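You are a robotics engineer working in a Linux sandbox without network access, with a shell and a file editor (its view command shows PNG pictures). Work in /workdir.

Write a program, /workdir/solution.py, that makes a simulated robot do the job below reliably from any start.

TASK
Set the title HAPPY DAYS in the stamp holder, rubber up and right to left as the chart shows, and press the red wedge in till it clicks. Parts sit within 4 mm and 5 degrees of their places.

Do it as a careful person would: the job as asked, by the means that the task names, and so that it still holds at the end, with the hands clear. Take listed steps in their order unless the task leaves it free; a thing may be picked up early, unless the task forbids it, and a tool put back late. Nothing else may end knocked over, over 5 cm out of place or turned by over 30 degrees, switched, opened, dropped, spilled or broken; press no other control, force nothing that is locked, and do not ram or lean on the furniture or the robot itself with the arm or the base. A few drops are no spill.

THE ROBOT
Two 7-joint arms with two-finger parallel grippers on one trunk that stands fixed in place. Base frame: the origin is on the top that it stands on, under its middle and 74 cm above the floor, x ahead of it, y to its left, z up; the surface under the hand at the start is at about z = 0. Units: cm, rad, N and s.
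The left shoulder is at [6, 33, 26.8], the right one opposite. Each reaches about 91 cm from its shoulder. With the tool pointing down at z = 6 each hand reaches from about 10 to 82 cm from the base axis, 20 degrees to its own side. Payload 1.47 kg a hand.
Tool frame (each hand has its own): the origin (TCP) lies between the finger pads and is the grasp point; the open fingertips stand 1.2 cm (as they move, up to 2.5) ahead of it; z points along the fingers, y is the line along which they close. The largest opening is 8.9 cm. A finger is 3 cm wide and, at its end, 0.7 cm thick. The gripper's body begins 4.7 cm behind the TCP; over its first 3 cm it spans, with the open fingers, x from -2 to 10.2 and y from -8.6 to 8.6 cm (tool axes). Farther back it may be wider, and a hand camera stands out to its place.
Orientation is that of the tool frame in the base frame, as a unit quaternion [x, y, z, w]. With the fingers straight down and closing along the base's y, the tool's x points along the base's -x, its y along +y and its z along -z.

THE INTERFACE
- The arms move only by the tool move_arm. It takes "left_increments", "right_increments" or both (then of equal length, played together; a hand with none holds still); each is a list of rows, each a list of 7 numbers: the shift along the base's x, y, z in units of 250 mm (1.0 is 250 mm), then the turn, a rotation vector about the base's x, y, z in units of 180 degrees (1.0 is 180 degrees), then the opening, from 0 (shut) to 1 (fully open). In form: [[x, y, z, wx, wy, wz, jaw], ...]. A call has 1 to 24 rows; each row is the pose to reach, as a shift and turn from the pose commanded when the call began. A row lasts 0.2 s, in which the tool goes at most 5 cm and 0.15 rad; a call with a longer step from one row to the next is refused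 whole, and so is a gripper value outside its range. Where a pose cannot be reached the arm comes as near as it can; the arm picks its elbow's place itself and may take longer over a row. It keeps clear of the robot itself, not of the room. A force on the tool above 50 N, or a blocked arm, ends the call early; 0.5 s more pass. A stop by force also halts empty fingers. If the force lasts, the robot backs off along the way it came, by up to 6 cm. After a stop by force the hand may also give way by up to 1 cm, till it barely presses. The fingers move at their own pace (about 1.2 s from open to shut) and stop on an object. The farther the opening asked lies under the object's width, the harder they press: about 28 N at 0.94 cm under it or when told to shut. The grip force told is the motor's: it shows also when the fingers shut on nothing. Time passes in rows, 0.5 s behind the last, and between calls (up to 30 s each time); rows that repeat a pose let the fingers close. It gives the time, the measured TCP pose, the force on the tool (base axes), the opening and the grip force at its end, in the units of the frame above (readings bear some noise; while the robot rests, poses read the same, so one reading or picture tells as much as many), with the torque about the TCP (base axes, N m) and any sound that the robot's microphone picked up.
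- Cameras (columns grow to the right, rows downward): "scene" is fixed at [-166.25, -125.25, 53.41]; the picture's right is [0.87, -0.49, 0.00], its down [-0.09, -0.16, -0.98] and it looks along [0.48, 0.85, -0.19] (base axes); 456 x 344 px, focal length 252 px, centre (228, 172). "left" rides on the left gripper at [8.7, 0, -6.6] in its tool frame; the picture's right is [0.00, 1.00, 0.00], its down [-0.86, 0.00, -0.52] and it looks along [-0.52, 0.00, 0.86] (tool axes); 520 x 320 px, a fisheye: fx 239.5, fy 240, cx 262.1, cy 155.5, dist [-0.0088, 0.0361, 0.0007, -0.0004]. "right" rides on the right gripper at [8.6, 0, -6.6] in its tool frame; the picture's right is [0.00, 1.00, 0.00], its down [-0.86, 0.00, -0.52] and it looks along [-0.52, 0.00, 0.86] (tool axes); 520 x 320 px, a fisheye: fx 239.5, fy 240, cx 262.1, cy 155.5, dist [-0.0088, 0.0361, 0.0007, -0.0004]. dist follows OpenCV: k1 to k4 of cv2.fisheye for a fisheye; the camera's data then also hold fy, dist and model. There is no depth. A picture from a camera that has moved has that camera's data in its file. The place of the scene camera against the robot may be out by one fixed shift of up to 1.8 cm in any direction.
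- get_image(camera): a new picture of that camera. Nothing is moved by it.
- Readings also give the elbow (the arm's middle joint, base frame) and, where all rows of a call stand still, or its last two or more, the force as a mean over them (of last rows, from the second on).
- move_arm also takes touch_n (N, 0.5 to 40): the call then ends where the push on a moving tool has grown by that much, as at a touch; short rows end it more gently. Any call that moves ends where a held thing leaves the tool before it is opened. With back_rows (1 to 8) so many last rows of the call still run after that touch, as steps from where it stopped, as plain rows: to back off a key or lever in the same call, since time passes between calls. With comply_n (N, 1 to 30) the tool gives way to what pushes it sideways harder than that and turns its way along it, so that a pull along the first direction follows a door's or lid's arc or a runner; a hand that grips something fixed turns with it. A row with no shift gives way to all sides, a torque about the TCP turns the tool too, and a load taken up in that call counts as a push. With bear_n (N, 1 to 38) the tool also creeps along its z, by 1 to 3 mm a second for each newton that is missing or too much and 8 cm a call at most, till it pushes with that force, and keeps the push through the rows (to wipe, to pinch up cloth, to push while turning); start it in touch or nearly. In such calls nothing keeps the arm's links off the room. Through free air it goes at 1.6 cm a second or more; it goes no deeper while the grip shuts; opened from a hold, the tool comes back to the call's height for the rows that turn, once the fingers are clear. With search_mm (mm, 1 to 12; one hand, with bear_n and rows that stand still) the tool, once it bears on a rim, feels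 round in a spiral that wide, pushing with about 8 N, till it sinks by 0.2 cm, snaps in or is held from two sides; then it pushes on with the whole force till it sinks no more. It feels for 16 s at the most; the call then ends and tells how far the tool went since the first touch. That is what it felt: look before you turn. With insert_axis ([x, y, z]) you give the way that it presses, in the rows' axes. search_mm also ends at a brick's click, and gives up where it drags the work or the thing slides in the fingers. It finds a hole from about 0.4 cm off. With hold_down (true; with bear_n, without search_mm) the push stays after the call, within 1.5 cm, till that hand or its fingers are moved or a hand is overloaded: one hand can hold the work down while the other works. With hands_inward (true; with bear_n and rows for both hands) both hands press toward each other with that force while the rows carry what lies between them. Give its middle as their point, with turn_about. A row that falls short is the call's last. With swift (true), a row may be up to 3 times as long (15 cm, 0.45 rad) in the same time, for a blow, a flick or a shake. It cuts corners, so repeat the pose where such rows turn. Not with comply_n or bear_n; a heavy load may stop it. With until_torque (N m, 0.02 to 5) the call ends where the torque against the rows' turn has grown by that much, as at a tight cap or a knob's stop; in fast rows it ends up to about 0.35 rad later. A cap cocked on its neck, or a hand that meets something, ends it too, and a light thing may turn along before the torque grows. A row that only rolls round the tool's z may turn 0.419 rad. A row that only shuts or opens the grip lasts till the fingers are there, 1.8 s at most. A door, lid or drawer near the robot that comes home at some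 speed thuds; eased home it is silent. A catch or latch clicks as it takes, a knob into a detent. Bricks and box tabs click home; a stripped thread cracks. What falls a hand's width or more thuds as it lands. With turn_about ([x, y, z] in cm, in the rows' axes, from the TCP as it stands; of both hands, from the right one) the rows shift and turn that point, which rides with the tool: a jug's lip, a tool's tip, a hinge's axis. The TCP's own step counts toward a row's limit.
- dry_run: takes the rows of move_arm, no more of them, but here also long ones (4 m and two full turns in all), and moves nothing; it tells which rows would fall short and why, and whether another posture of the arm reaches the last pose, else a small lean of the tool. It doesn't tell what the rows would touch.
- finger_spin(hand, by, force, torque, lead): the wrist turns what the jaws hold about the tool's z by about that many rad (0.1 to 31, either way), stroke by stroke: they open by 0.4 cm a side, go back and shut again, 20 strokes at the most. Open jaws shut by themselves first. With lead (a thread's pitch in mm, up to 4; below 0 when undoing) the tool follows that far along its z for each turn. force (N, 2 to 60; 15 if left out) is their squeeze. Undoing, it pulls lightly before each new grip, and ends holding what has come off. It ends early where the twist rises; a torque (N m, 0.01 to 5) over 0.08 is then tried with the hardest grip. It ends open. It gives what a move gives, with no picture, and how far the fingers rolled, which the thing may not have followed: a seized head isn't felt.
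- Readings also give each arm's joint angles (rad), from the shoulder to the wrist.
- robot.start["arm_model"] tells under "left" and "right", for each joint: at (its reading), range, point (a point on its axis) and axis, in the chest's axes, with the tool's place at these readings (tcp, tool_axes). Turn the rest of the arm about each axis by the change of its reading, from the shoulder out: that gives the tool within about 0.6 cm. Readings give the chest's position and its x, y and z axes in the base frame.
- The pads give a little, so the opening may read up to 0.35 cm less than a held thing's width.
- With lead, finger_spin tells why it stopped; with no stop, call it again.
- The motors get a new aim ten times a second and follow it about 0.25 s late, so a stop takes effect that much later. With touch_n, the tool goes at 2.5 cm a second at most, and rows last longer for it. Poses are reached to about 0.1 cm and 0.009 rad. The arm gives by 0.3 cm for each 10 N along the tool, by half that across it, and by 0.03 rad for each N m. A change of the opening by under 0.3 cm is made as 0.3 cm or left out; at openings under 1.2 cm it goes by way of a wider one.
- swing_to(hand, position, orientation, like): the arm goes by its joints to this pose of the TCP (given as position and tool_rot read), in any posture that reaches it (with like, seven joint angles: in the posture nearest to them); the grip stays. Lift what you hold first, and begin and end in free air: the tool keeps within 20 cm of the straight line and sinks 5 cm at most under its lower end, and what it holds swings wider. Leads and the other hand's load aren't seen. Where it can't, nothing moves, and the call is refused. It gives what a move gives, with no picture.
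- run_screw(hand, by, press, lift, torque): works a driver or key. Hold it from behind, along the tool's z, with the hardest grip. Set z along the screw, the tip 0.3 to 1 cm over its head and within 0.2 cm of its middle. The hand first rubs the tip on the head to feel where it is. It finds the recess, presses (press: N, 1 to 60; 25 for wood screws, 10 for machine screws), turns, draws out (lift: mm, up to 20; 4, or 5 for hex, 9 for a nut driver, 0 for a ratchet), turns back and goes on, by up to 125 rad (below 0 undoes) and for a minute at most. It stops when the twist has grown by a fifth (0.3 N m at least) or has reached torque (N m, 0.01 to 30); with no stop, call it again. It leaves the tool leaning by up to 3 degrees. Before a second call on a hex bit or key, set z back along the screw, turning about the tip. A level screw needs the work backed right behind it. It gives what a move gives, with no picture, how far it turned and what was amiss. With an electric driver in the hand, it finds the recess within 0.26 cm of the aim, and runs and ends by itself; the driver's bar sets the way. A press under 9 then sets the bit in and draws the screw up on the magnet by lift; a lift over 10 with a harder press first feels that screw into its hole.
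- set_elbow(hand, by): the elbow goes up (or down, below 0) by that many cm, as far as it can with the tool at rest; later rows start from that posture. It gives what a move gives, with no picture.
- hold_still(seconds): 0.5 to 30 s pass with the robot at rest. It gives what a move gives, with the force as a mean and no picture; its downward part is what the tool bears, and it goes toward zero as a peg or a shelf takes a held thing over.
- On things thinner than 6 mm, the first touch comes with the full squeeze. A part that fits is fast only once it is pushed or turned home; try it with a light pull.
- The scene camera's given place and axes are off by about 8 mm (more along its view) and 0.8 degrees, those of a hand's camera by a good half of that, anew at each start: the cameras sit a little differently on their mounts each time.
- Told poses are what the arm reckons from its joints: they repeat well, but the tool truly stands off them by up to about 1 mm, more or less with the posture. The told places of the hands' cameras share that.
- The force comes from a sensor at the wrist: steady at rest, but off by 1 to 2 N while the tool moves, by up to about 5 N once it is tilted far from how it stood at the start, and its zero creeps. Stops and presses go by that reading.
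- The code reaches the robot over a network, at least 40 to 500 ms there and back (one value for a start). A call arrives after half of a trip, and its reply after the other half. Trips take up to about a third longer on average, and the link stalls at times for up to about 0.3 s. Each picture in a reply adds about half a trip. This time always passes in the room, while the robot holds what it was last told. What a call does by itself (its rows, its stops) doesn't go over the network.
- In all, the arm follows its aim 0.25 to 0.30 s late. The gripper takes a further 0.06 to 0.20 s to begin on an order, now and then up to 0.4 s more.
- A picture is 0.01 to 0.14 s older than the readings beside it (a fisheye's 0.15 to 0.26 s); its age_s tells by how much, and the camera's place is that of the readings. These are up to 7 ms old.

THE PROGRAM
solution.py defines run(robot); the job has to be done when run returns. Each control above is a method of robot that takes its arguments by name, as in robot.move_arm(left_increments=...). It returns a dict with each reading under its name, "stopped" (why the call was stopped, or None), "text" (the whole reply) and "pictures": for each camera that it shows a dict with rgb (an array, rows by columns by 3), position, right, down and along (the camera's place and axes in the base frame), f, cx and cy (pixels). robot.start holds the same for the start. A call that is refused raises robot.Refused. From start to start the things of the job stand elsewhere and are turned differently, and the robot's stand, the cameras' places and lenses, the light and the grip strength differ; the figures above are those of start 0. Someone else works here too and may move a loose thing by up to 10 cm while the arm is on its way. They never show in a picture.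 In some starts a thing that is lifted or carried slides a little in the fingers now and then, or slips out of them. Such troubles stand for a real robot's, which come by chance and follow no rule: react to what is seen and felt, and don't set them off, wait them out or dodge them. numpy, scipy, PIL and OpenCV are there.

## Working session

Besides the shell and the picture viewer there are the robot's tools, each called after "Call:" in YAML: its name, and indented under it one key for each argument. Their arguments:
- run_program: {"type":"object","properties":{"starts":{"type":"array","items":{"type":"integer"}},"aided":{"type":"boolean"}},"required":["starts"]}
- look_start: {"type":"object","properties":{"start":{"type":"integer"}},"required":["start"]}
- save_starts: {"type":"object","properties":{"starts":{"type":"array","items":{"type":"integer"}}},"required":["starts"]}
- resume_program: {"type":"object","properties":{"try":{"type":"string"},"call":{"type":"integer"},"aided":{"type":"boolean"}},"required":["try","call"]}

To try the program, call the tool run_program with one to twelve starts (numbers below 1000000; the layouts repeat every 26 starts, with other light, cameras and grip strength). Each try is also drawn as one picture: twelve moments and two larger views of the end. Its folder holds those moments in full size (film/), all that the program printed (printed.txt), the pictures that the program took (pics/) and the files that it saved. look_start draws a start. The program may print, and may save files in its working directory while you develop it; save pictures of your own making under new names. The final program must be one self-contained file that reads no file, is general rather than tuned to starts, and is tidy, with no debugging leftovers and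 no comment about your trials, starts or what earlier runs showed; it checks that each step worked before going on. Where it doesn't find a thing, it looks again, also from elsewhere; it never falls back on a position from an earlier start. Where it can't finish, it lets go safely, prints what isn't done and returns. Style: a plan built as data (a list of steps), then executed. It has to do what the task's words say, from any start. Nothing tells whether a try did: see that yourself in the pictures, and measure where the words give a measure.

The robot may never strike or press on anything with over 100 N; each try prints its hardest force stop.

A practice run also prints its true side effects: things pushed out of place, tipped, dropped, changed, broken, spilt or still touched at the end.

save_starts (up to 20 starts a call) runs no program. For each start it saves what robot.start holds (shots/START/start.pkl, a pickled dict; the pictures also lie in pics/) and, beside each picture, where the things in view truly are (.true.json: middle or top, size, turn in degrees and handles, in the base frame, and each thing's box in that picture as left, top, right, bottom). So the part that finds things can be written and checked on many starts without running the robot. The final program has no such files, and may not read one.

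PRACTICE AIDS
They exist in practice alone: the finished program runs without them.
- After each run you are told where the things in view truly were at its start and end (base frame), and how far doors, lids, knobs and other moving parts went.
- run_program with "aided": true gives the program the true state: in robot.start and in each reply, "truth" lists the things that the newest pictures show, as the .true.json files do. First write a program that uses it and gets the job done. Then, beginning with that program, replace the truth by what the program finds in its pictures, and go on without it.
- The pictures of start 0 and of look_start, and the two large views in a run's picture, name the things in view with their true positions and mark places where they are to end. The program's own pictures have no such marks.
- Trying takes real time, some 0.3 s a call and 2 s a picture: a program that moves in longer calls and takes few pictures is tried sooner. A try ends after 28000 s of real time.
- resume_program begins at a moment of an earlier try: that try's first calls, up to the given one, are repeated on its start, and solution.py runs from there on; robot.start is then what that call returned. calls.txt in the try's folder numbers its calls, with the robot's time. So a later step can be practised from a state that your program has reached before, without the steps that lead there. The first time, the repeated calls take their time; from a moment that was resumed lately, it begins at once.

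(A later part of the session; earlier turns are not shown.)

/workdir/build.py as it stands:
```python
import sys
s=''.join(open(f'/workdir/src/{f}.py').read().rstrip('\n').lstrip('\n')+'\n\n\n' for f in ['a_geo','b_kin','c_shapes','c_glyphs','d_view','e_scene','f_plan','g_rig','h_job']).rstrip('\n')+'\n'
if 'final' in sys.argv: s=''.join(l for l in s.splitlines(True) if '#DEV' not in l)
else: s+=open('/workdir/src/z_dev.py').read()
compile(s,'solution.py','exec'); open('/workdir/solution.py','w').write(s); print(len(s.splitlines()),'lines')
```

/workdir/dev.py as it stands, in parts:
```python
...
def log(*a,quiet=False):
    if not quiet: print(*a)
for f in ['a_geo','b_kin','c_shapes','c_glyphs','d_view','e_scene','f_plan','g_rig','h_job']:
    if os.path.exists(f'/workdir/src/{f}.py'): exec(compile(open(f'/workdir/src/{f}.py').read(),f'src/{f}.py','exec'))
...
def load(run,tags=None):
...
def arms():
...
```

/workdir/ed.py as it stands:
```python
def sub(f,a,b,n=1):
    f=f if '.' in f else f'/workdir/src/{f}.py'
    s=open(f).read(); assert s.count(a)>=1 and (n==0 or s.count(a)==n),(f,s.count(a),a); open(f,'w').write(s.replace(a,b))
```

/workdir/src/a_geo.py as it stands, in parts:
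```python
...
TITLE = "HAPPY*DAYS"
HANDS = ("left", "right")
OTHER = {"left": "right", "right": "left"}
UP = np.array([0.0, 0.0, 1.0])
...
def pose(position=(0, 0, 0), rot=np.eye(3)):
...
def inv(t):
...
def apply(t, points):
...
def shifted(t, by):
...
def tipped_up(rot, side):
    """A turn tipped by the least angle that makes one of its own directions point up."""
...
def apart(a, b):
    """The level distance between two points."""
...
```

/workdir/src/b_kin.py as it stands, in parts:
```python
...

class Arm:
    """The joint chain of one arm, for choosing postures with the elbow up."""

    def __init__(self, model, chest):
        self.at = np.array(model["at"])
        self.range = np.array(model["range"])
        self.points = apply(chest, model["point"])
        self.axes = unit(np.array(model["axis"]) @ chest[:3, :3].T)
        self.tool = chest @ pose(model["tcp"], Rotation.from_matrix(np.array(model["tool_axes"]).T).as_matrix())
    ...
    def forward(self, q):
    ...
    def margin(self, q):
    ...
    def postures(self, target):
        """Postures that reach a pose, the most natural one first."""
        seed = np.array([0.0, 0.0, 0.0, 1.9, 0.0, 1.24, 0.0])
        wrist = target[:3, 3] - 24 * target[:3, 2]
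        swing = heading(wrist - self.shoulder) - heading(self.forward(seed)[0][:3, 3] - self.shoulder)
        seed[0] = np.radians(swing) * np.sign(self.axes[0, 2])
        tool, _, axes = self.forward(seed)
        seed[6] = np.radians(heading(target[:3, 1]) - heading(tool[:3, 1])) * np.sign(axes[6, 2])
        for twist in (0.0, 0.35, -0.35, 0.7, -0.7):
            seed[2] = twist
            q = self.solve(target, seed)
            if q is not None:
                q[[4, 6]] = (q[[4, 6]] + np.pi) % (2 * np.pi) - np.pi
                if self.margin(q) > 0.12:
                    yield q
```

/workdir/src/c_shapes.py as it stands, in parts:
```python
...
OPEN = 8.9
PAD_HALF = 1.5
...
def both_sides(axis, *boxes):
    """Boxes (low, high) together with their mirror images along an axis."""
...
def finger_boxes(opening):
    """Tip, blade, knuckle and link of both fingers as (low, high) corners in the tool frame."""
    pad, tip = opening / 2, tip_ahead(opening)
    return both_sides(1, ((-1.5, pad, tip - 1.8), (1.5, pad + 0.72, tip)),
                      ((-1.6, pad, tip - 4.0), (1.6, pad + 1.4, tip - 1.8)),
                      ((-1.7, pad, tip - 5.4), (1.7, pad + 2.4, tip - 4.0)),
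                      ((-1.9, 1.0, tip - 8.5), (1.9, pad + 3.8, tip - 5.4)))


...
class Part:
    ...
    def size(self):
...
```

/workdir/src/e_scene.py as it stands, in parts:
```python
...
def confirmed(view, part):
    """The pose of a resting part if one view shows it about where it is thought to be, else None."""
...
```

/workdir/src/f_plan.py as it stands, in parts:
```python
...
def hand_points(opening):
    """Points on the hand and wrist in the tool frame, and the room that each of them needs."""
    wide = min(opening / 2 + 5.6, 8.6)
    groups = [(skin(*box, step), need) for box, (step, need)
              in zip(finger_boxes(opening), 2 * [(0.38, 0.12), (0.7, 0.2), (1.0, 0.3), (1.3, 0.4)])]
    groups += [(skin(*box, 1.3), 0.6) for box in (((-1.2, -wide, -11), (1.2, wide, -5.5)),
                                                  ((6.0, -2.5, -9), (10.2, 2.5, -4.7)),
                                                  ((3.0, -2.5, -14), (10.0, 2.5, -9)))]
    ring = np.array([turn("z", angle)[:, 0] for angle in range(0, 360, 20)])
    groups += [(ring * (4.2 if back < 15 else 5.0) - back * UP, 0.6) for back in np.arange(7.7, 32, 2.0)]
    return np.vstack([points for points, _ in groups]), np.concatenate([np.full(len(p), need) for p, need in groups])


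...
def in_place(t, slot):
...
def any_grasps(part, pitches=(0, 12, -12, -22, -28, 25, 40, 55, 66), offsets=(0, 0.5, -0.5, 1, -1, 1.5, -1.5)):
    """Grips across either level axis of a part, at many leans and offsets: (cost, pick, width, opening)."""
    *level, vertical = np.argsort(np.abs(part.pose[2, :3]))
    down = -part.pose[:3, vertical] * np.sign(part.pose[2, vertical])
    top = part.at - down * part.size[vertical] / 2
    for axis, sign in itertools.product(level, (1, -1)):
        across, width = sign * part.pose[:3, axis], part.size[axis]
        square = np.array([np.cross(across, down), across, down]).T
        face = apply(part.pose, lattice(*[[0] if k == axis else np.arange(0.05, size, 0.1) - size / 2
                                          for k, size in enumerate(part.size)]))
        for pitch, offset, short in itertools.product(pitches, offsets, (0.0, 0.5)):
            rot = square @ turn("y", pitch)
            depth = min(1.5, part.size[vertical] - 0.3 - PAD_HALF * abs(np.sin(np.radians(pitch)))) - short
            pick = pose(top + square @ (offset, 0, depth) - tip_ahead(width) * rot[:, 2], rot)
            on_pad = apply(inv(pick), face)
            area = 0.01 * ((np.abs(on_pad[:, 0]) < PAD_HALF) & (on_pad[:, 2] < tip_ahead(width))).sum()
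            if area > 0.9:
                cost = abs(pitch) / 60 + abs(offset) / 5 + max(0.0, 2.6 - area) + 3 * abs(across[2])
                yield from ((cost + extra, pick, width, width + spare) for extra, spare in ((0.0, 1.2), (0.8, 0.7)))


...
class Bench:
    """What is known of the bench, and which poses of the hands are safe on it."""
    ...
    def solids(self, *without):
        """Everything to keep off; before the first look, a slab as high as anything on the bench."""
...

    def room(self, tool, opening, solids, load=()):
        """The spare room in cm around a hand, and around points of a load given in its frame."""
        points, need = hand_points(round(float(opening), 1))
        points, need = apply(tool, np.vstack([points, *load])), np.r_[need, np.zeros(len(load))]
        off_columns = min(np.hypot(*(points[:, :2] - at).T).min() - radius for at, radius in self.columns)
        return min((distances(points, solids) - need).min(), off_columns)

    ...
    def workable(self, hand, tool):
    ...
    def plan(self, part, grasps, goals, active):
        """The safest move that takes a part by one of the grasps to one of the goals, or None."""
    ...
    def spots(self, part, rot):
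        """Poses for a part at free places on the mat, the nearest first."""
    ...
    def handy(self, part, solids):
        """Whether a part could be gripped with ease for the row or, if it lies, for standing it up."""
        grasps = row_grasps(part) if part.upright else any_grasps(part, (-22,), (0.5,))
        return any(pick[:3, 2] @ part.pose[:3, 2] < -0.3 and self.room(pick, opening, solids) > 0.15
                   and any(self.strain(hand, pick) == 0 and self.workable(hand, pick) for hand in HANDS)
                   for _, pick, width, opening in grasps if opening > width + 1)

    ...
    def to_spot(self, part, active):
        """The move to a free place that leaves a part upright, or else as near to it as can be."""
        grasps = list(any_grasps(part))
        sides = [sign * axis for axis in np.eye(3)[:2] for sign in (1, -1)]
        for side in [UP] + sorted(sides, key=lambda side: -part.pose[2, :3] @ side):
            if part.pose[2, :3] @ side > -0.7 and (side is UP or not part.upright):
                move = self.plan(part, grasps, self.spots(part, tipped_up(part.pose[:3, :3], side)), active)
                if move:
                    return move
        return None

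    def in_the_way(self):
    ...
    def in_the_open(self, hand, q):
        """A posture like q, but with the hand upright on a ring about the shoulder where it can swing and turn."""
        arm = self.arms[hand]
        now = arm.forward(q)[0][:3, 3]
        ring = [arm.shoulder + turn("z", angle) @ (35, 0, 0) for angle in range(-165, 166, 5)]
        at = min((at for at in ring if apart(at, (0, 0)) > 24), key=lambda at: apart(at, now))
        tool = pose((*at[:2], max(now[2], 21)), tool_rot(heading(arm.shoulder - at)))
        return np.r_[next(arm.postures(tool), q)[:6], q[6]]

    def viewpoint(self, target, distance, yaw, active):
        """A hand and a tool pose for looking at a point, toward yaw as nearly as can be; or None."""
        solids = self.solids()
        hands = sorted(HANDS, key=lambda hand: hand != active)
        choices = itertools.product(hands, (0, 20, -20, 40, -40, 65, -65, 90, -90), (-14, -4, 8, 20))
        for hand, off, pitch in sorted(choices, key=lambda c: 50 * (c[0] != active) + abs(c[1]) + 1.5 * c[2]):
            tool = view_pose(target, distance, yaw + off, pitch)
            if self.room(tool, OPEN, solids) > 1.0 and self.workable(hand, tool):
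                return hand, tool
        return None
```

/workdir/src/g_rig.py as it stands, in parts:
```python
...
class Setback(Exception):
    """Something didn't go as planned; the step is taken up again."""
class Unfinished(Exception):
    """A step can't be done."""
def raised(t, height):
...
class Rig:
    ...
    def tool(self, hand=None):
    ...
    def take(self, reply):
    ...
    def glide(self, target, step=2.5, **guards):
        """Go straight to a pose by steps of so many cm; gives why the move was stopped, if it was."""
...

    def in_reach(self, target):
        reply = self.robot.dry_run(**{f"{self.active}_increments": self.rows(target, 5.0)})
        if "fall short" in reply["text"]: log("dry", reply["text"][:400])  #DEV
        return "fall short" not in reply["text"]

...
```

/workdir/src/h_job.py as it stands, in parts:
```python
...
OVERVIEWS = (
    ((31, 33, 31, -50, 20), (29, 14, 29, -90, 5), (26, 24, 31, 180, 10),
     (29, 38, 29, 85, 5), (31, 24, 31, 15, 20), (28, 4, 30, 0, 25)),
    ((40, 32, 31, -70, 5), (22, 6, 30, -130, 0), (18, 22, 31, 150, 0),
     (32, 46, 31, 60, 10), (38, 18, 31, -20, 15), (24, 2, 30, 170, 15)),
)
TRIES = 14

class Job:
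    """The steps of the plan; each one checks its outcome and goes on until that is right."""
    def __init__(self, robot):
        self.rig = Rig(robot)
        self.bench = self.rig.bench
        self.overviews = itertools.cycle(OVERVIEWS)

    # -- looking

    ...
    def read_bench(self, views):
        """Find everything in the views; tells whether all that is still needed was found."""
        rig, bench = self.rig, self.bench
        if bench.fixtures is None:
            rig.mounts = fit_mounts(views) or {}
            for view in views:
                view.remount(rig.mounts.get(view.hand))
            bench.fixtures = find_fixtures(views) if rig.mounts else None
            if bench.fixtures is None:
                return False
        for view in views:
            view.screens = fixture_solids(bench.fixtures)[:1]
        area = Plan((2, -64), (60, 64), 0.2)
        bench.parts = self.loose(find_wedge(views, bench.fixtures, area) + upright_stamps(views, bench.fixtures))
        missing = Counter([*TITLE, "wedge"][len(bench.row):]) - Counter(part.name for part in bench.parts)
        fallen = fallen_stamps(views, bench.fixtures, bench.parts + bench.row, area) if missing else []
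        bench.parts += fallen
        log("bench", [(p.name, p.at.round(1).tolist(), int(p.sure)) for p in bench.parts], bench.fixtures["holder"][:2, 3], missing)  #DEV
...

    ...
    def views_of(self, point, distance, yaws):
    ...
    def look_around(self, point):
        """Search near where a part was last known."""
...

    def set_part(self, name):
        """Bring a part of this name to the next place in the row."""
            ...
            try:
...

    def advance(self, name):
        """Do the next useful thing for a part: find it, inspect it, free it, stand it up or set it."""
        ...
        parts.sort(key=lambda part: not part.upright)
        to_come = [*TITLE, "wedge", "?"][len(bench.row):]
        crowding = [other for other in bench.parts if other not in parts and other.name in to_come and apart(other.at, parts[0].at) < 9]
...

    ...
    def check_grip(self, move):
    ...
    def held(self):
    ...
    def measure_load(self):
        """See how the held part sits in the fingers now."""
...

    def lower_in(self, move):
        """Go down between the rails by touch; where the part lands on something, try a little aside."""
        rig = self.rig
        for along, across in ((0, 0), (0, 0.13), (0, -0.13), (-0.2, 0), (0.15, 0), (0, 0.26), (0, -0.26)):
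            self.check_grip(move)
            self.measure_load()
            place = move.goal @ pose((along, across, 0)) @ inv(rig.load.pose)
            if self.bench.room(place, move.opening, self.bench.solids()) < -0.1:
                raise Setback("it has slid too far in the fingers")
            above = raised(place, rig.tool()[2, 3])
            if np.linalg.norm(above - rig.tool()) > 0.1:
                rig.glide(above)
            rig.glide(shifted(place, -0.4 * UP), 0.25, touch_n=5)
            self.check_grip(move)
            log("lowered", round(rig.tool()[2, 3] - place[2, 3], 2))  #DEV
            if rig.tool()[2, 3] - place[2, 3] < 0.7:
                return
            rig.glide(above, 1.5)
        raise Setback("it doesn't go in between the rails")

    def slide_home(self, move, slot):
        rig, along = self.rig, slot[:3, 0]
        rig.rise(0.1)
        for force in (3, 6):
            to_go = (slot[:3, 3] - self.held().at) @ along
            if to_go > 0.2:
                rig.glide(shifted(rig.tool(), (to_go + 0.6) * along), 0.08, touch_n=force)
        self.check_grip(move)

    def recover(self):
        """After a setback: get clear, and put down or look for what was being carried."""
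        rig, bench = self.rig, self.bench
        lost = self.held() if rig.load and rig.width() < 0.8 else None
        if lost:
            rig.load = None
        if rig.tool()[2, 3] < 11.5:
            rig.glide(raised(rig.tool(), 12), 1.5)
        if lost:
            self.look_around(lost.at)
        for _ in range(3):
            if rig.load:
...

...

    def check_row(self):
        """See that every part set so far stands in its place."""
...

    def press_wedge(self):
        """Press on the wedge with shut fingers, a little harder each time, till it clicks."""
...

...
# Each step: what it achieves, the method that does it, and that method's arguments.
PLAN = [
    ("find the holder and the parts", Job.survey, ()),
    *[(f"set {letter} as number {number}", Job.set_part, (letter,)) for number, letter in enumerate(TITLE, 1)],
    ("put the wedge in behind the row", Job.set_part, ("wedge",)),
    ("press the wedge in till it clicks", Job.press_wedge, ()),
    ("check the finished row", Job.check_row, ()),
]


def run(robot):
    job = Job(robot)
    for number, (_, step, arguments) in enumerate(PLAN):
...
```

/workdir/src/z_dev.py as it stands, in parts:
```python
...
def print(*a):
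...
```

```bash
cd /workdir && for s in 0 4; do grep "\] bench" runs/015_start$s/log.txt | head -1 | sed 's/.*)\] //'; grep -E "PICK|held|lowered|after" runs/015_start$s/log.txt | sed -E "s/letter //; s/ stamp//; s/^\[[^]]*\] //; s/\[\('TRUE', '[a-z ]*',//; s/PICK (.) (.)[a-z]* .*/\nP \1 \2/; s/ +/ /g" | tr '\n' ' ' | sed 's/ P \(. [lr]\)/\n\1/g' | cut -c1-330; echo; done
```

```text
[ 30.54 -11.99] Counter()

H r 
H r held [-0. -0. -0.09] 2.6 1.19 [-0.06, 0.11, -0.06], 0, 0)] lowered 1.14 held [ 0. 0. -0.08] 1.8 1.17 [-0.01, 0.16, -0.08], 0, 0)] lowered 1.21 held [0. 0. 0.01] -0.5 1.14 [0.02, 0.2, -0.02], 0, 0)] lowered 0.05 after [ 0.16 -0.04 0. ] [-0.08, -0.06, 0.0], 0, 0)] 
A r held [0. 0. 0.14] -2.4 1.2 [-0.06, 0.05, -0.01], 1, 0)] lowered 1.19 held [ 0. -0. 0.14] -3.7 1.18 [-0.03, 0.05, -0.02], 0, 0)] lowered 1.29 held [-0. -0. 0.12] 0.7 1.21 [-0.05, -0.04, -0.05], 1, 0)] lowered 0.06 after [ 0.16 -0.07 0. ] [-0.17, 0.04, 0.0], 0, 0)] 
P r held [0. 0. 0.12] -0.9 1.22 [-0.04, 0.14, 0.04], 0, 0)] lowered 1.14 held [-0. -0. 0.1] -0.7 1.21 [-0.04, 0.1, 0.03], 0, 0)] lowered 1.23 held [0. 0. 0.1] -1.0 1.22 [-0.02, 0.06, 0.03], 0, 0)] lowered 0.02 after [ 0.19 -0.08 0. ] [-0.06, 0.04, 0.0], 0, 0)] 
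P r held [0. 0. 0.02] -2.1 1.22 [0.02, 0.16, -0.09], 0, 1)] lowered 1.2 held [-0. -0. -0.03] -0.2 1.23 [0.02, 0.21, -0.05], 0, 1)] lowered 1.31 held [-0. -0. 0.07] -0.1 1.25 [-0.04, 0.14, -0.08], 0, 1)] lowered 0.06 after [ 0.19 -0.09 0. ] [-0.16, -0.06, 0.0], 0, 0)] 
Y r held [0. 0. 0.11] -0.8 1.21 [0.01, 0.12, -0.02], 0, 1)] lowered 1.08 held [0. 0. 0.1] 1.7 1.22 [0.04, 0.06, 0.03], 0, 0)] lowered 1.19 held [0. 0. 0.08] 2.0 1.2 [0.01, 0.1, -0.02], 1, 0)] lowered 0.02 after [0.18 0.01 0. ] [-0.05, -0.06, 0.0], 1, 0)] 
* r held [0. 0. 0.11] -0.3 1.2 [0.0, 0.07, 0.02], 0, 1)] lowered 1.09 held [0. 0. 0.07] 0.6 1.23 [-0.02, 0.15, -0.03], 0, 0)] lowered 1.19 held [0. 0. 0.07] 1.1 1.2 [0.03, 0.09, -0.03], 0, 0)] lowered 0.05 after [ 0.13 -0.04 0. ] [-0.14, -0.06, 0.0], 0, 0)] 
D r held [-0. -0. 0.09] 0.5 1.26 [0.01, 0.05, 0.03], 0, 0)] lowered 0.06 after [0.18 0.06 0. ] [-0.04, -0.06, 0.0], 0, 0)] 
A l held [ 0. 0. -0.21] 2.2 1.21 [-0.04, 0.15, -0.12], 0, 1)] lowered -0.05 after [ 0.13 -0.06 0. ] [-0.03, -0.06, 0.0], 0, 0)] 
Y r held [0. 0. 0.11] -1.7 1.15 [0.15, -0.03, 0.04], 0, 1)] 
Y r held [-0. -0. 0.09] -1.9 1.16 [-0.05, 0.03, -0.06], 0, 1)] lowered 0.12 after [0.21 0.07 0. ] [-0.02, -0.06, 0.0], 0, 0)] 
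S r held [-0. -0. 0.11] 1.5 0.41 [0.15, -0.08, -0.03], 0, 0)] 
S r held [0. 0. 0.13] 1.5 1.17 [-0.05, 0.05, 0.0], 0, 0)] lowered 0.03 after [0.2 0.1 0. ] [-0.02, -0.06, 0.0], 0, 0)] PICK wedge right [40.11 14.47 3.35] w 2.3 open 3.5 pitch 0 goal [30.5 -3. 4.1] held [-0. -0. 0.05] 1.1 1.59 [-0.04, 0.11, -0.0], -179, 0)] lowered 0.42 after [0.28 0.05 0. ] [-0.01, 0.09, 0.2], 180, 0)] 

[30.55  2.95] Counter({'Y': 1})

H r 
H r 
H l 
H l 
H l held [-0. 0. 0.09] 0.8 1.21 [-0.05, 0.03, -0.0], 0, 0)] 
H l held [ 0. 0. -0.01] -1.3 1.08 [-0.03, 0.14, -0.06], 0, 1)] lowered 0.1 after [ 0.09 -0.06 0. ] [-0.05, -0.0, 0.0], 0, 0)] 
A r held [0. 0. 0.] -0.6 1.2 [0.05, -0.17, -0.09], 0, 0)] lowered 0.08 after [-0.08 0.05 0. ] [0.05, 0.1, 0.0], 0, 0)] 
P r held [ 0. 0. -0.02] -0.1 1.24 [-0.02, 0.0, -0.06], 0, 1)] lowered 0.07 after [-0.03 0.06 0. ] [-0.05, -0.0, 0.0], 0, 0)] 
P r held [0. 0. 0.02] -2.4 1.21 [-0.04, -0.05, 0.05], 0, 0)] lowered 0.01 after [-0.02 0.04 0. ] [-0.05, -0.0, 0.0], 0, 0)] 
Y l held [0. 0. 0.17] 0.2 1.14 [-0.05, 0.05, 0.01], 0, 0)] lowered -0.0 after [ 0.07 -0.06 0. ] [-0.05, -0.0, 0.0], 0, 0)] 
* l  . [348s #45] travel l [37.82, 23.64, 10.18] F [-0.2, 0.4, -0.3] w 0.0 q [0.3, -0.2, -0.1, 2.7, -0.0, 0.7, 2.6] stopped (left hand): the held thing left the tool; the commanded pose is now the measured one  
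* l held [-0. 0. 0.01] 2.2 1.18 [0.01, 0.1, 0.0], 0, 0)] lowered 0.05 after [ 0.14 -0.11 0. ] [-0.05, -0.0, 0.0], 0, 0)] 
D l held [-0. -0. -0.01] 1.2 1.15 [-0.03, 0.14, 0.0], 0, 0)] lowered 1.14 held [ 0. 0. -0.04] 1.7 1.18 [-0.04, 0.09, 0.04], 0, 0)] lowered 1.23 held [0. 0. 0.] 1.0 1.1 [-0.01, 0.15, -0.07], 0, 0)] lowered 0.08 after [ 0.09 -0.24 0. ] [-0.15, -0.0, 0.0], 0, 0)] 
A l held [0. 0. 0.12] 0.9 1.2 [-0.05, 0.04, -0.03], 0, 1)] lowered 1.15 held [-0. -0. 0.12] 0.8 1.16 [-0.06, -0.01, 0.01], 0, 0)] lowered 1.19 held [ 0. -0. 0.15] 0.3 1.15 [-0.04, 0.02, 0.0], 0, 1)] lowered 0.03 after [ 0.11 -0.22 0. ] [-0.15, -0.0, 0.0], 0, 0)] 
```

```bash
cd /workdir && sed -n '/STEP set A as number 2/,/STEP set P as number 4/p' runs/015_start0/log.txt | grep -E "glide|set_jaws|lowered" | sed -E 's/ q \[[^]]*\]//; s/stopped in row.*/STOP/; s/^ *\. //' | cut -c1-100 | tail -32
```

```text
[148s #25] glide r [29.63, 8.84, 10.03] F [0.0, 0.1, -0.4] w 2.39  
[156s #26] glide r [30.56, -17.63, 8.08] F [0.3, 0.4, -0.1] w 2.39 STOP
[156s #26] lowered 1.19
[157s #26] glide r [30.54, -17.63, 11.81] F [0.1, 0.1, 0.1] w 2.39  
[158s #27] glide r [30.75, -17.64, 11.75] F [0.2, 0.4, -0.1] w 2.39  
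[163s #27] glide r [30.67, -17.64, 8.18] F [-0.4, 0.1, 0.2] w 2.39 STOP
[163s #27] lowered 1.29
[164s #27] glide r [30.64, -17.67, 11.84] F [-0.1, 0.3, -0.4] w 2.39  
[165s #28] glide r [30.54, -17.63, 11.78] F [0.4, 0.3, -0.2] w 2.39  
[170s #28] glide r [30.45, -17.68, 6.95] F [0.9, 0.0, 0.9] w 2.39 STOP
[170s #28] lowered 0.06
[172s #28] glide r [30.44, -17.62, 7.06] F [2.6, -0.3, -0.5] w 2.39  
[174s #28] glide r [30.43, -18.31, 7.05] F [1.1, 1.6, 0.3] w 2.39 STOP
[176s #28] set_jaws r [30.43, -18.31, 7.04] F [0.6, 0.1, 0.2] w 3.79  
[177s #28] glide r [30.4, -18.34, 11.5] F [-0.1, 0.1, -0.3] w 3.79  
[182s #30] glide r [32.46, -32.8, 5.67] F [0.2, 0.2, 0.4] w 3.79  
[184s #30] set_jaws r [32.48, -32.8, 5.69] F [0.3, 0.0, 0.3] w 2.39  
[185s #30] glide r [32.42, -32.81, 10.05] F [0.0, 0.1, -0.1] w 2.39  
[191s #31] glide r [30.58, -15.84, 8.03] F [-0.4, 0.2, 0.1] w 2.39 STOP
[191s #31] lowered 1.14
[192s #31] glide r [30.54, -15.91, 11.76] F [-0.2, 0.1, 0.1] w 2.39  
[194s #32] glide r [30.69, -15.81, 11.73] F [0.3, 0.5, 0.1] w 2.39  
[198s #32] glide r [30.66, -15.83, 8.12] F [0.1, 0.4, 0.2] w 2.39 STOP
[198s #32] lowered 1.23
[199s #32] glide r [30.72, -15.86, 11.76] F [0.3, 0.5, -0.2] w 2.39  
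[201s #33] glide r [30.38, -15.77, 11.74] F [0.1, 0.3, 0.0] w 2.39  
[206s #33] glide r [30.45, -15.85, 6.91] F [0.0, 0.2, 0.9] w 2.39 STOP
[206s #33] lowered 0.02
[207s #33] glide r [30.43, -15.84, 7.01] F [0.2, 0.2, -0.4] w 2.39  
[210s #33] glide r [30.47, -16.61, 6.99] F [0.0, 1.8, -0.2] w 2.39 STOP
[211s #33] set_jaws r [30.48, -16.61, 6.99] F [0.0, 0.1, 0.0] w 3.79  
[213s #33] glide r [30.47, -16.63, 11.47] F [0.1, 0.2, -0.3] w 3.79  
```

```bash
cd /workdir && cat > t31.py <<'EOF'
from dev import *
import re
A=arms(); B=Bench(A)
def feat(h,q,w):
    T,P,_=A[h].forward(q); pts=apply(T,hand_points(round(w,1))[0]); o=A[OTHER[h]].shoulder
    d=np.hypot(*(pts[:,:2]-o[:2]).T); z=pts[:,2]
    return [round(float(d[m].min()),1) if m.any() else 99 for m in (z<19,(z>=19)&(z<34),z>=34)]+[round(apart(P[k],o),1) for k in (5,6)]+[round(apart(P[5],(0,0)),1),round(float(np.hypot(*pts[:,:2].T).min()),1)]
ok=[];bad=set()
for d in [d for a in sys.argv[1:] for d in glob.glob(f'runs/{a}*')]:
    for l in open(d+'/log.txt'):
        m=re.search(r'\] (\w+) ([lr]) \[.* w ([\d.]+) q (\[[^]]*\])',l)
        if m:
            h={'l':'left','r':'right'}[m[2]]; w=float(m[3])
            if m[1]=='travel': ok.append((h[0],*feat(h,np.array(eval(m[4])),w)))
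        m=re.search(r'refused.*moved (\[[^]]*\]) (-?\d+) \[([^]]*)\] (.*)',l)
        if m: q=np.array(m[3].split(),float); bad.add((d[5:],h[0],m[1],*feat(h,q,w),float(q[6]),(re.findall('would meet [^;]*',m[4])+[''])[0]))
for b in sorted(bad): print(*b)
for h in 'lr':
    o=np.array([x[1:] for x in ok if x[0]==h]); print(h,np.sort(o,0)[[0,2,5]].tolist())
EOF
python3 t31.py 015
```

```text
015_start21 r [21.09 18.43 17.44] 17.6 8.9 9.6 20.0 17.9 24.4 21.5 -0.53 
015_start21 r [21.09 18.43 21.  ] 19.2 9.0 9.8 20.1 18.0 24.3 21.3 -0.54 would meet the other arm
015_start21 r [21.09 18.43 26.  ] 99 9.1 8.5 19.6 17.5 24.1 21.2 -0.56 would meet the other arm
015_start21 r [21.09 18.43 32.  ] 99 10.1 8.7 19.6 17.7 24.1 21.3 -0.58 would meet the other arm
015_start22 l [ 20.97 -15.11   7.99] 11.5 13.9 99 21.7 17.1 12.1 11.3 2.58 
015_start22 l [26.06  4.35 21.  ] 39.7 35.1 37.5 46.4 42.4 24.1 19.5 -2.95 
015_start22 l [26.06  4.35 21.  ] 39.7 35.2 37.5 46.4 42.4 24.1 19.8 -2.98 
015_start22 l [26.06  4.35 21.  ] 39.7 35.2 37.5 46.4 42.4 24.1 19.9 -3.01 
015_start22 l [26.06  4.35 21.  ] 39.8 35.1 37.4 46.4 42.4 24.1 19.0 -2.89 
015_start22 l [26.06  4.35 26.  ] 99 35.2 35.2 46.3 42.4 24.1 19.8 -3.03 
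015_start7 r [22.23 11.44  7.98] 13.2 14.0 99 21.9 19.2 11.6 10.5 2.61 
l [[6.6, 7.9, 8.6, 17.7, 13.9, 11.3, 5.9], [8.4, 8.8, 9.4, 18.5, 14.2, 12.4, 7.8], [9.2, 9.2, 11.8, 19.3, 16.5, 17.2, 9.8]]
r [[10.0, 9.8, 10.3, 21.3, 15.1, 9.6, 6.6], [10.6, 10.1, 12.2, 21.7, 18.8, 12.9, 8.6], [11.5, 11.1, 14.1, 23.8, 19.9, 13.1, 9.7]]
```

```bash
cd /workdir && python3 - <<'EOF'
from ed import sub
sub('c_shapes','''    return both_sides(1, ((-1.5, pad, tip - 1.8), (1.5, pad + 0.72, tip)),
                      ((-1.6, pad, tip - 4.0), (1.6, pad + 1.4, tip - 1.8)),''','''    return both_sides(1, ((-1.5, pad, tip - 0.8), (1.5, pad + 0.72, tip)),
                      ((-1.6, pad, tip - 4.0), (1.6, pad + 1.4, tip - 0.8)),''')
sub('f_plan','2 * [(0.38, 0.12), (0.7, 0.2), (1.0, 0.3), (1.3, 0.4)]','2 * [(0.38, 0.12), (0.5, 0.15), (1.0, 0.3), (1.3, 0.4)]')
sub('b_kin','self.margin(q) > 0.12','self.margin(q) > 0.12 and abs(q[6]) < ROLL_LIMIT')
sub('b_kin','class Arm:','ROLL_LIMIT = 2.84\n\n\nclass Arm:')
sub('f_plan','q)[:6], q[6]]','q)[:6], np.clip(q[6], -ROLL_LIMIT, ROLL_LIMIT)]')
sub('f_plan','part.size[vertical] - 0.3 - PAD_HALF','part.size[vertical] - 0.25 - PAD_HALF')
sub('f_plan','if area > 0.9:','if area > 0.8:')
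sub('f_plan','self.room(pick, opening, solids) > 0.15','self.room(pick, opening, solids) > 0.1')
sub('f_plan','''any_grasps(part, (-22,), (0.5,))''','''any_grasps(part, (-22,), (0,))''')
sub('f_plan','''        sides = [sign * axis for axis in np.eye(3)[:2] for sign in (1, -1)]
        for side in [UP] + sorted(sides, key=lambda side: -part.pose[2, :3] @ side):
            if part.pose[2, :3] @ side > -0.7 and (side is UP or not part.upright):
                move = self.plan(part, grasps, self.spots(part, tipped_up(part.pose[:3, :3], side)), active)
                if move:
                    return move
        return None
''','''        sides = sorted([*np.eye(3), *-np.eye(3)], key=lambda side: -part.pose[2, :3] @ side)[:5]
        if part.sure and not part.upright:
            sides = sorted((side for side in sides if side[2] >= 0), key=lambda side: -side[2])
        else:
            sides = sides[:1]
        moves = (self.plan(part, grasps, self.spots(part, tipped_up(part.pose[:3, :3], side)), active) for side in sides)
        return next(filter(None, moves), None)
''')
sub('f_plan','''            if self.room(tool, OPEN, solids) > 1.0 and self.workable(hand, tool):''','''            if self.room(tool, OPEN, solids, off_robot=2.0) > 1.0 and self.workable(hand, tool):''')
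sub('f_plan','def room(self, tool, opening, solids, load=()):','def room(self, tool, opening, solids, load=(), off_robot=0.0):')
sub('f_plan','.min(), off_columns)','.min(), off_columns - off_robot)')
sub('a_geo','''HANDS = (''','''ROW = (*TITLE, "wedge")
HANDS = (''')
sub('g_rig','''    def in_reach(self''','''    def force(self, down=0.0):
        """The force on the tool at rest, after going down by so many cm."""
        rows = 3 * [[0, 0, -down / 25, 0, 0, 0, self.jaw[self.active]]]
        self.take(self.robot.move_arm(**{f"{self.active}_increments": rows}))
        return np.array(self.reading[f"{self.active}_contact_force"])

    def in_reach(self''')
sub('h_job','TRIES = 14','TRIES = 24')
sub('h_job','''        self.overviews = itertools.cycle(OVERVIEWS)
''','''        self.overviews = itertools.cycle(OVERVIEWS)
        self.felt_off = dict.fromkeys(HANDS, 0.0)  # how far beside its seen place each hand has felt the channel
''')
sub('h_job','''Counter([*TITLE, "wedge"][len(bench.row):])''','''Counter(ROW[len(bench.row):])''')
sub('h_job','''[*TITLE, "wedge", "?"][len(bench.row):]''','''(*ROW[len(bench.row):], "?")''')
s=open('src/h_job.py').read()
a=s.index('    def set_part'); b=s.index('    def advance')
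s=s[:a]+'''    def fill_row(self, count):
        """Set parts till the row holds so many."""
        row = self.bench.row
        for _ in range(TRIES * (count - len(row))):
            name = ROW[len(row)]
            try:
                self.advance(name)
            except Setback as trouble:
                print(f"{name}: {trouble}")
                self.recover()
            if len(row) == count:
                return
        if len(row) < count:
            raise Unfinished(f"{ROW[len(row)]} could not be set")

'''+s[b:]
a=s.index('    def lower_in'); b=s.index('    def recover')
s=s[:a]+'''    def lower_in(self, move):
        """Go down between the rails by touch; where the part lands on something, try again a little aside."""
        rig = self.rig
        for along, across in ((0, 0), (0, -0.15), (0, 0.15), (-0.2, 0), (0.12, 0), (0, -0.3), (0, 0.3)):
            self.check_grip(move)
            self.measure_load()
            place = move.goal @ pose((along, self.felt_off[move.hand] + across, 0)) @ inv(rig.load.pose)
            if self.bench.room(place, move.opening, self.bench.solids()) < -0.1:
                raise Setback("it has slid too far in the fingers")
            above = raised(place, rig.tool()[2, 3])
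            rig.glide(above)
            if self.feel_down(place, move.goal[:3, 1]):
                self.felt_off[move.hand] = float(np.clip(apply(inv(move.goal), self.held().at)[1], -0.4, 0.4))
                return self.check_grip(move)
            rig.glide(above, 1.5)
        raise Setback("it doesn't go in between the rails")

    def feel_down(self, place, across):
        """Lower the tool, giving way to a rail's edge that pushes it aside; tells whether it got down."""
        rig = self.rig
        free = rig.force()
        for _ in range(4):
            rig.glide(shifted(place, -0.4 * UP), 0.25, touch_n=5)
            short = rig.tool()[2, 3] - place[2, 3]
            push = (rig.force(0.15 * (short > 0.7)) - free) @ across
            log("lowered", round(short, 2), "push", round(push, 1), "at", round(rig.tool()[0, 3], 2))  #DEV
            if short < 0.7:
                rig.glide(shifted(rig.tool(), 0.1 * UP + np.clip(0.02 * push, -0.1, 0.1) * across))
                return True
            if abs(push) < 0.7:
                break
            place = shifted(place, 0.1 * np.sign(push) * across)
            rig.glide(shifted(place, (short + 0.2) * UP))
        return False

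    def slide_home(self, move, slot):
        rig, along = self.rig, slot[:3, 0]
        for force in (3, 4, 6):
            to_go = (slot[:3, 3] - self.held().at) @ along
            if to_go > 0.04 * force:
                rig.glide(shifted(rig.tool(), (to_go + 0.6) * along), 0.08, touch_n=force)
        self.check_grip(move)

'''+s[b:]
a=s.index('    def check_row'); b=s.index('    def press_wedge')
s=s[:a]+'''    def trim_row(self):
        """Look the row over; from the first part that is not in its place on, its parts count as loose again."""
        row = self.bench.row
        unseen = list(row)
        for distance, yaw in ((20, 0), (18, 25), (22, -25)):
            for half in filter(None, (unseen[:5], unseen[5:])):
                for view in self.views_of(np.mean([part.at for part in half], 0), distance, [yaw]):
                    seen = [(part, confirmed(view, part)) for part in unseen]
                    log("row", [(part.name, t is not None and apply(inv(part.pose), t[:3, 3]).round(2).tolist()[:2]) for part, t in seen])  #DEV
                    unseen = [part for part, t in seen if t is None or not in_place(t, part.pose)]
        if unseen:
            del row[row.index(unseen[0]):]
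            self.look_around(unseen[0].at)

    def check_row(self):
        """See that every part set so far stands in its place, and set again what doesn't."""
        count = len(self.bench.row)
        for _ in range(3):
            self.trim_row()
            if len(self.bench.row) == count:
                return
            self.fill_row(count)
            if count == len(ROW):
                self.press_wedge()
        raise Unfinished("the row was not seen to stand right")

'''+s[b:]
a=s.index('PLAN = ['); b=s.index('def run(robot)')
s=s[:a]+'''PLAN = [
    ("find the holder and the parts", Job.survey, ()),
    *[(f"set {letter} as number {number}", Job.fill_row, (number,)) for number, letter in enumerate(TITLE, 1)],
    ("check the title", Job.check_title, ()),
    ("put the wedge in behind the title", Job.fill_row, (len(ROW),)),
    ("press the wedge in till it clicks", Job.press_wedge, ()),
    ("check the locked row", Job.check_locked, ()),
]


'''+s[b:]
a=s.index('    def trim_row'); b=s.index('    def press_wedge')
s=s[:a]+'''    def misplaced(self):
        """The parts of the row that several looks don't show in their places."""
        unseen = list(self.bench.row)
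        for distance, yaw in ((20, 0), (20, 0), (18, 25), (22, -25)):
            if unseen:
                for view in self.views_of(np.mean([part.at for part in unseen[:6]], 0), distance, [yaw]):
                    seen = [(part, confirmed(view, part)) for part in unseen]
                    log("row", [(part.name, t is not None and apply(inv(part.pose), t[:3, 3]).round(2).tolist()[:2]) for part, t in seen])  #DEV
                    unseen = [part for part, t in seen if t is None or not in_place(t, part.pose)]
        return unseen

    def check_title(self):
        """See that every stamp stands in its place, and set them again from the first that doesn't."""
        row = self.bench.row
        for _ in range(3):
            wrong = self.misplaced()
            if not wrong:
                return
            del row[row.index(wrong[0]):]
            self.look_around(self.bench.fixtures["holder"][:3, 3])
            self.fill_row(len(TITLE))
        raise Unfinished("the title was not seen to stand right")

    def check_locked(self):
        wrong = self.misplaced()
        if wrong:
            raise Unfinished("not seen in place: " + " ".join(part.name for part in wrong))

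'''+s[b:]
open('src/h_job.py','w').write(s)
EOF
cat t15.py | head -40
```

```text
from dev import *
ks=[int(a) for a in sys.argv[1:]] or range(26)
for k in ks:
    f=f'cache/013_start{k}_all.pkl'
    if os.path.exists(f):
        b=Bench(arms()); b.fixtures,P=pickle.load(open(f,'rb')); b.parts=[Part(*p) for p in P]
        need=list(TITLE)
        for p in b.parts:
            if p.name in need: need.remove(p.name)
        for p in b.parts:
            if p.name=='?': p.name=need.pop(0)
    else: b=layout(k)
    out=[]; act='right'; t0=time.time()
    for name in [*TITLE,'wedge']:
        for n in range(4):
            c=[p for p in b.parts if p.name==name]
            if not c: out.append(name+':none'); b.row.append(Part(name,slot_pose(b.fixtures['holder'],len(b.row)))); break
            m=next(filter(None,(b.to_row(p,act) for p in c)),None)
            if m:
                b.parts.remove(m.part); b.row.append(Part(name,slot_pose(b.fixtures['holder'],len(b.row)))); act=m.hand; out.append(act[0]+('!' if m.opening-m.width<1 else '')); break
            m=next(filter(None,(b.to_spot(p,act) for p in c)),None)
            if not m:
                out.append(f'FAIL {name} {c[0].at}'); b.parts.remove(c[0]); b.row.append(Part(name,slot_pose(b.fixtures['holder'],len(b.row)))); break
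            tilt=lambda T:np.degrees(np.arcsin(T[2,0]))
            out.append(f'({name}{m.hand[0]} w{m.width} p{tilt(m.pick):.0f}>{tilt(m.place):.0f} r{b.room(m.pick,m.opening,b.solids(m.part)):.2f} {m.goal[0,3]:.0f},{m.goal[1,3]:.0f})'); m.part.pose=m.goal; act=m.hand
    print(k,'%.0fs'%(time.time()-t0),' '.join(out),flush=True)
```

```bash
cd /workdir && export OMP_NUM_THREADS=1; (python3 t15.py $(seq 0 12) > /tmp/a.txt 2>&1 &  python3 t15.py $(seq 13 25) > /tmp/b.txt 2>&1; wait); cat /tmp/a.txt /tmp/b.txt | sed -E 's/ [lr]\b//g' | cut -c1-260; python3 build.py
```

```text
0 4s (Hr w1.8 p0>0 r1.03 34,10) (Yr w2.4 p-12>-12 r1.40 29,-44) (Sr w1.8 p-28>-28 r0.47 29,-44)
1 0s
2 2s (*r w1.8 p0>0 r0.54 33,15) (Yr w1.8 p-28>-28 r0.30 31,-27)
3 0s
4 4s (Hr w1.8 p0>0 r1.40 35,25) (*l w1.8 p0>0 r1.04 35,25) (Yl w2.4 p-12>-12 r0.69 29,-19) (Yl w2.4 p-28>62 r0.19 29,-19)
5 4s! (Pr w1.8 p0>0 r0.41 24,-13)! (Ar w2.4 p-12>-12 r0.69 31,25) (Ar w2.4 p-22>68 r0.19 41,37) (Yl w1.8 p0>0 r0.92 28,-19)
6 3s (Yl w2.4 p-12>-12 r0.19 33,-27) (Yl w2.4 p-28>62 r0.19 41,-41)
7 5s (Hr w1.8 p0>0 r1.40 34,15) (Pr w2.4 p-0>0 r0.75 24,11) (Pr w2.4 p-22>68 r0.19 24,11) (Sl w1.8 p-12>-12 r0.45 30,-27) (Sl w1.8 p-22>68 r0.75 30,-27)
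8 4s (Hr w1.8 p0>0 r1.01 34,6) (Pr w1.8 p0>0 r0.62 34,6) (Yr w1.8 p-12>-12 r1.40 29,-44)
9 6s (Hr w1.8 p0>0 r1.33 25,-13) (Al w1.8 p-0>-0 r0.63 25,-15) (Al w1.8 p-28>62 r0.55 25,-15) (wedgel w1.2 p0>0 r0.62 35,25)
10 3s! (Yr w1.8 p-22>-22 r1.15 32,-36) (Sl w3.3 p-12>-12 r0.12 28,-20) (Sl w2.4 p-22>68 r0.19 28,-20) (wedgel w1.2 p0>0 r0.68 33,32)
11 2s (Hr w1.8 p0>0 r1.15 32,23) (Ar w1.8 p0>0 r0.35 28,21)
12 1s! (Ar w1.8 p0>0 r0.31 30,28)
13 4s! (Pr w2.4 p0>0 r0.81 38,-28) (Yl w3.3 p0>-0 r0.17 30,-22) (Yl w2.4 p-28>62 r0.19 42,-32)
14 1s (Yr w1.8 p-22>-22 r0.75 31,-41)
15 2s! (Al w1.8 p0>-0 r0.49 25,-8) (Al w1.8 p-22>68 r0.75 25,-8)
16 9s! (Yl w2.4 p-12>-12 r0.69 30,-27) (Yl w2.4 p-22>68 r0.19 38,-33) (wedgel w1.2 p0>0 r0.48 44,25)
17 0s! (wedgel w2.3 p-28>62 r0.18 39,30)
18 3s (Ar w1.8 p0>0 r0.92 32,-30) (Yr w1.8 p-22>-22 r1.15 31,-40)
19 0s
20 1s! (Yr w1.8 p0>0 r1.19 32,24)
21 4s (Ar w2.4 p0>0 r0.50 37,-33) (Pr w3.3 p0>0 r0.23 24,11) (Pr w1.8 p-22>68 r0.75 33,-29) (Ar w2.4 p-22>68 r0.19 24,9)
22 4s (Pr w1.8 p0>0 r0.54 33,-23) (Sl w1.8 p12>12 r0.50 23,-15) (Sl w1.8 p-22>68 r0.75 23,-15) (wedgel w1.2 p0>0 r0.45 39,37)
23 0s A:none A:none
24 1s (Ar w1.8 p0>0 r0.32 30,28)
25 1s (Pr w2.4 p0>0 r0.55 31,25)!
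1813 lines
```

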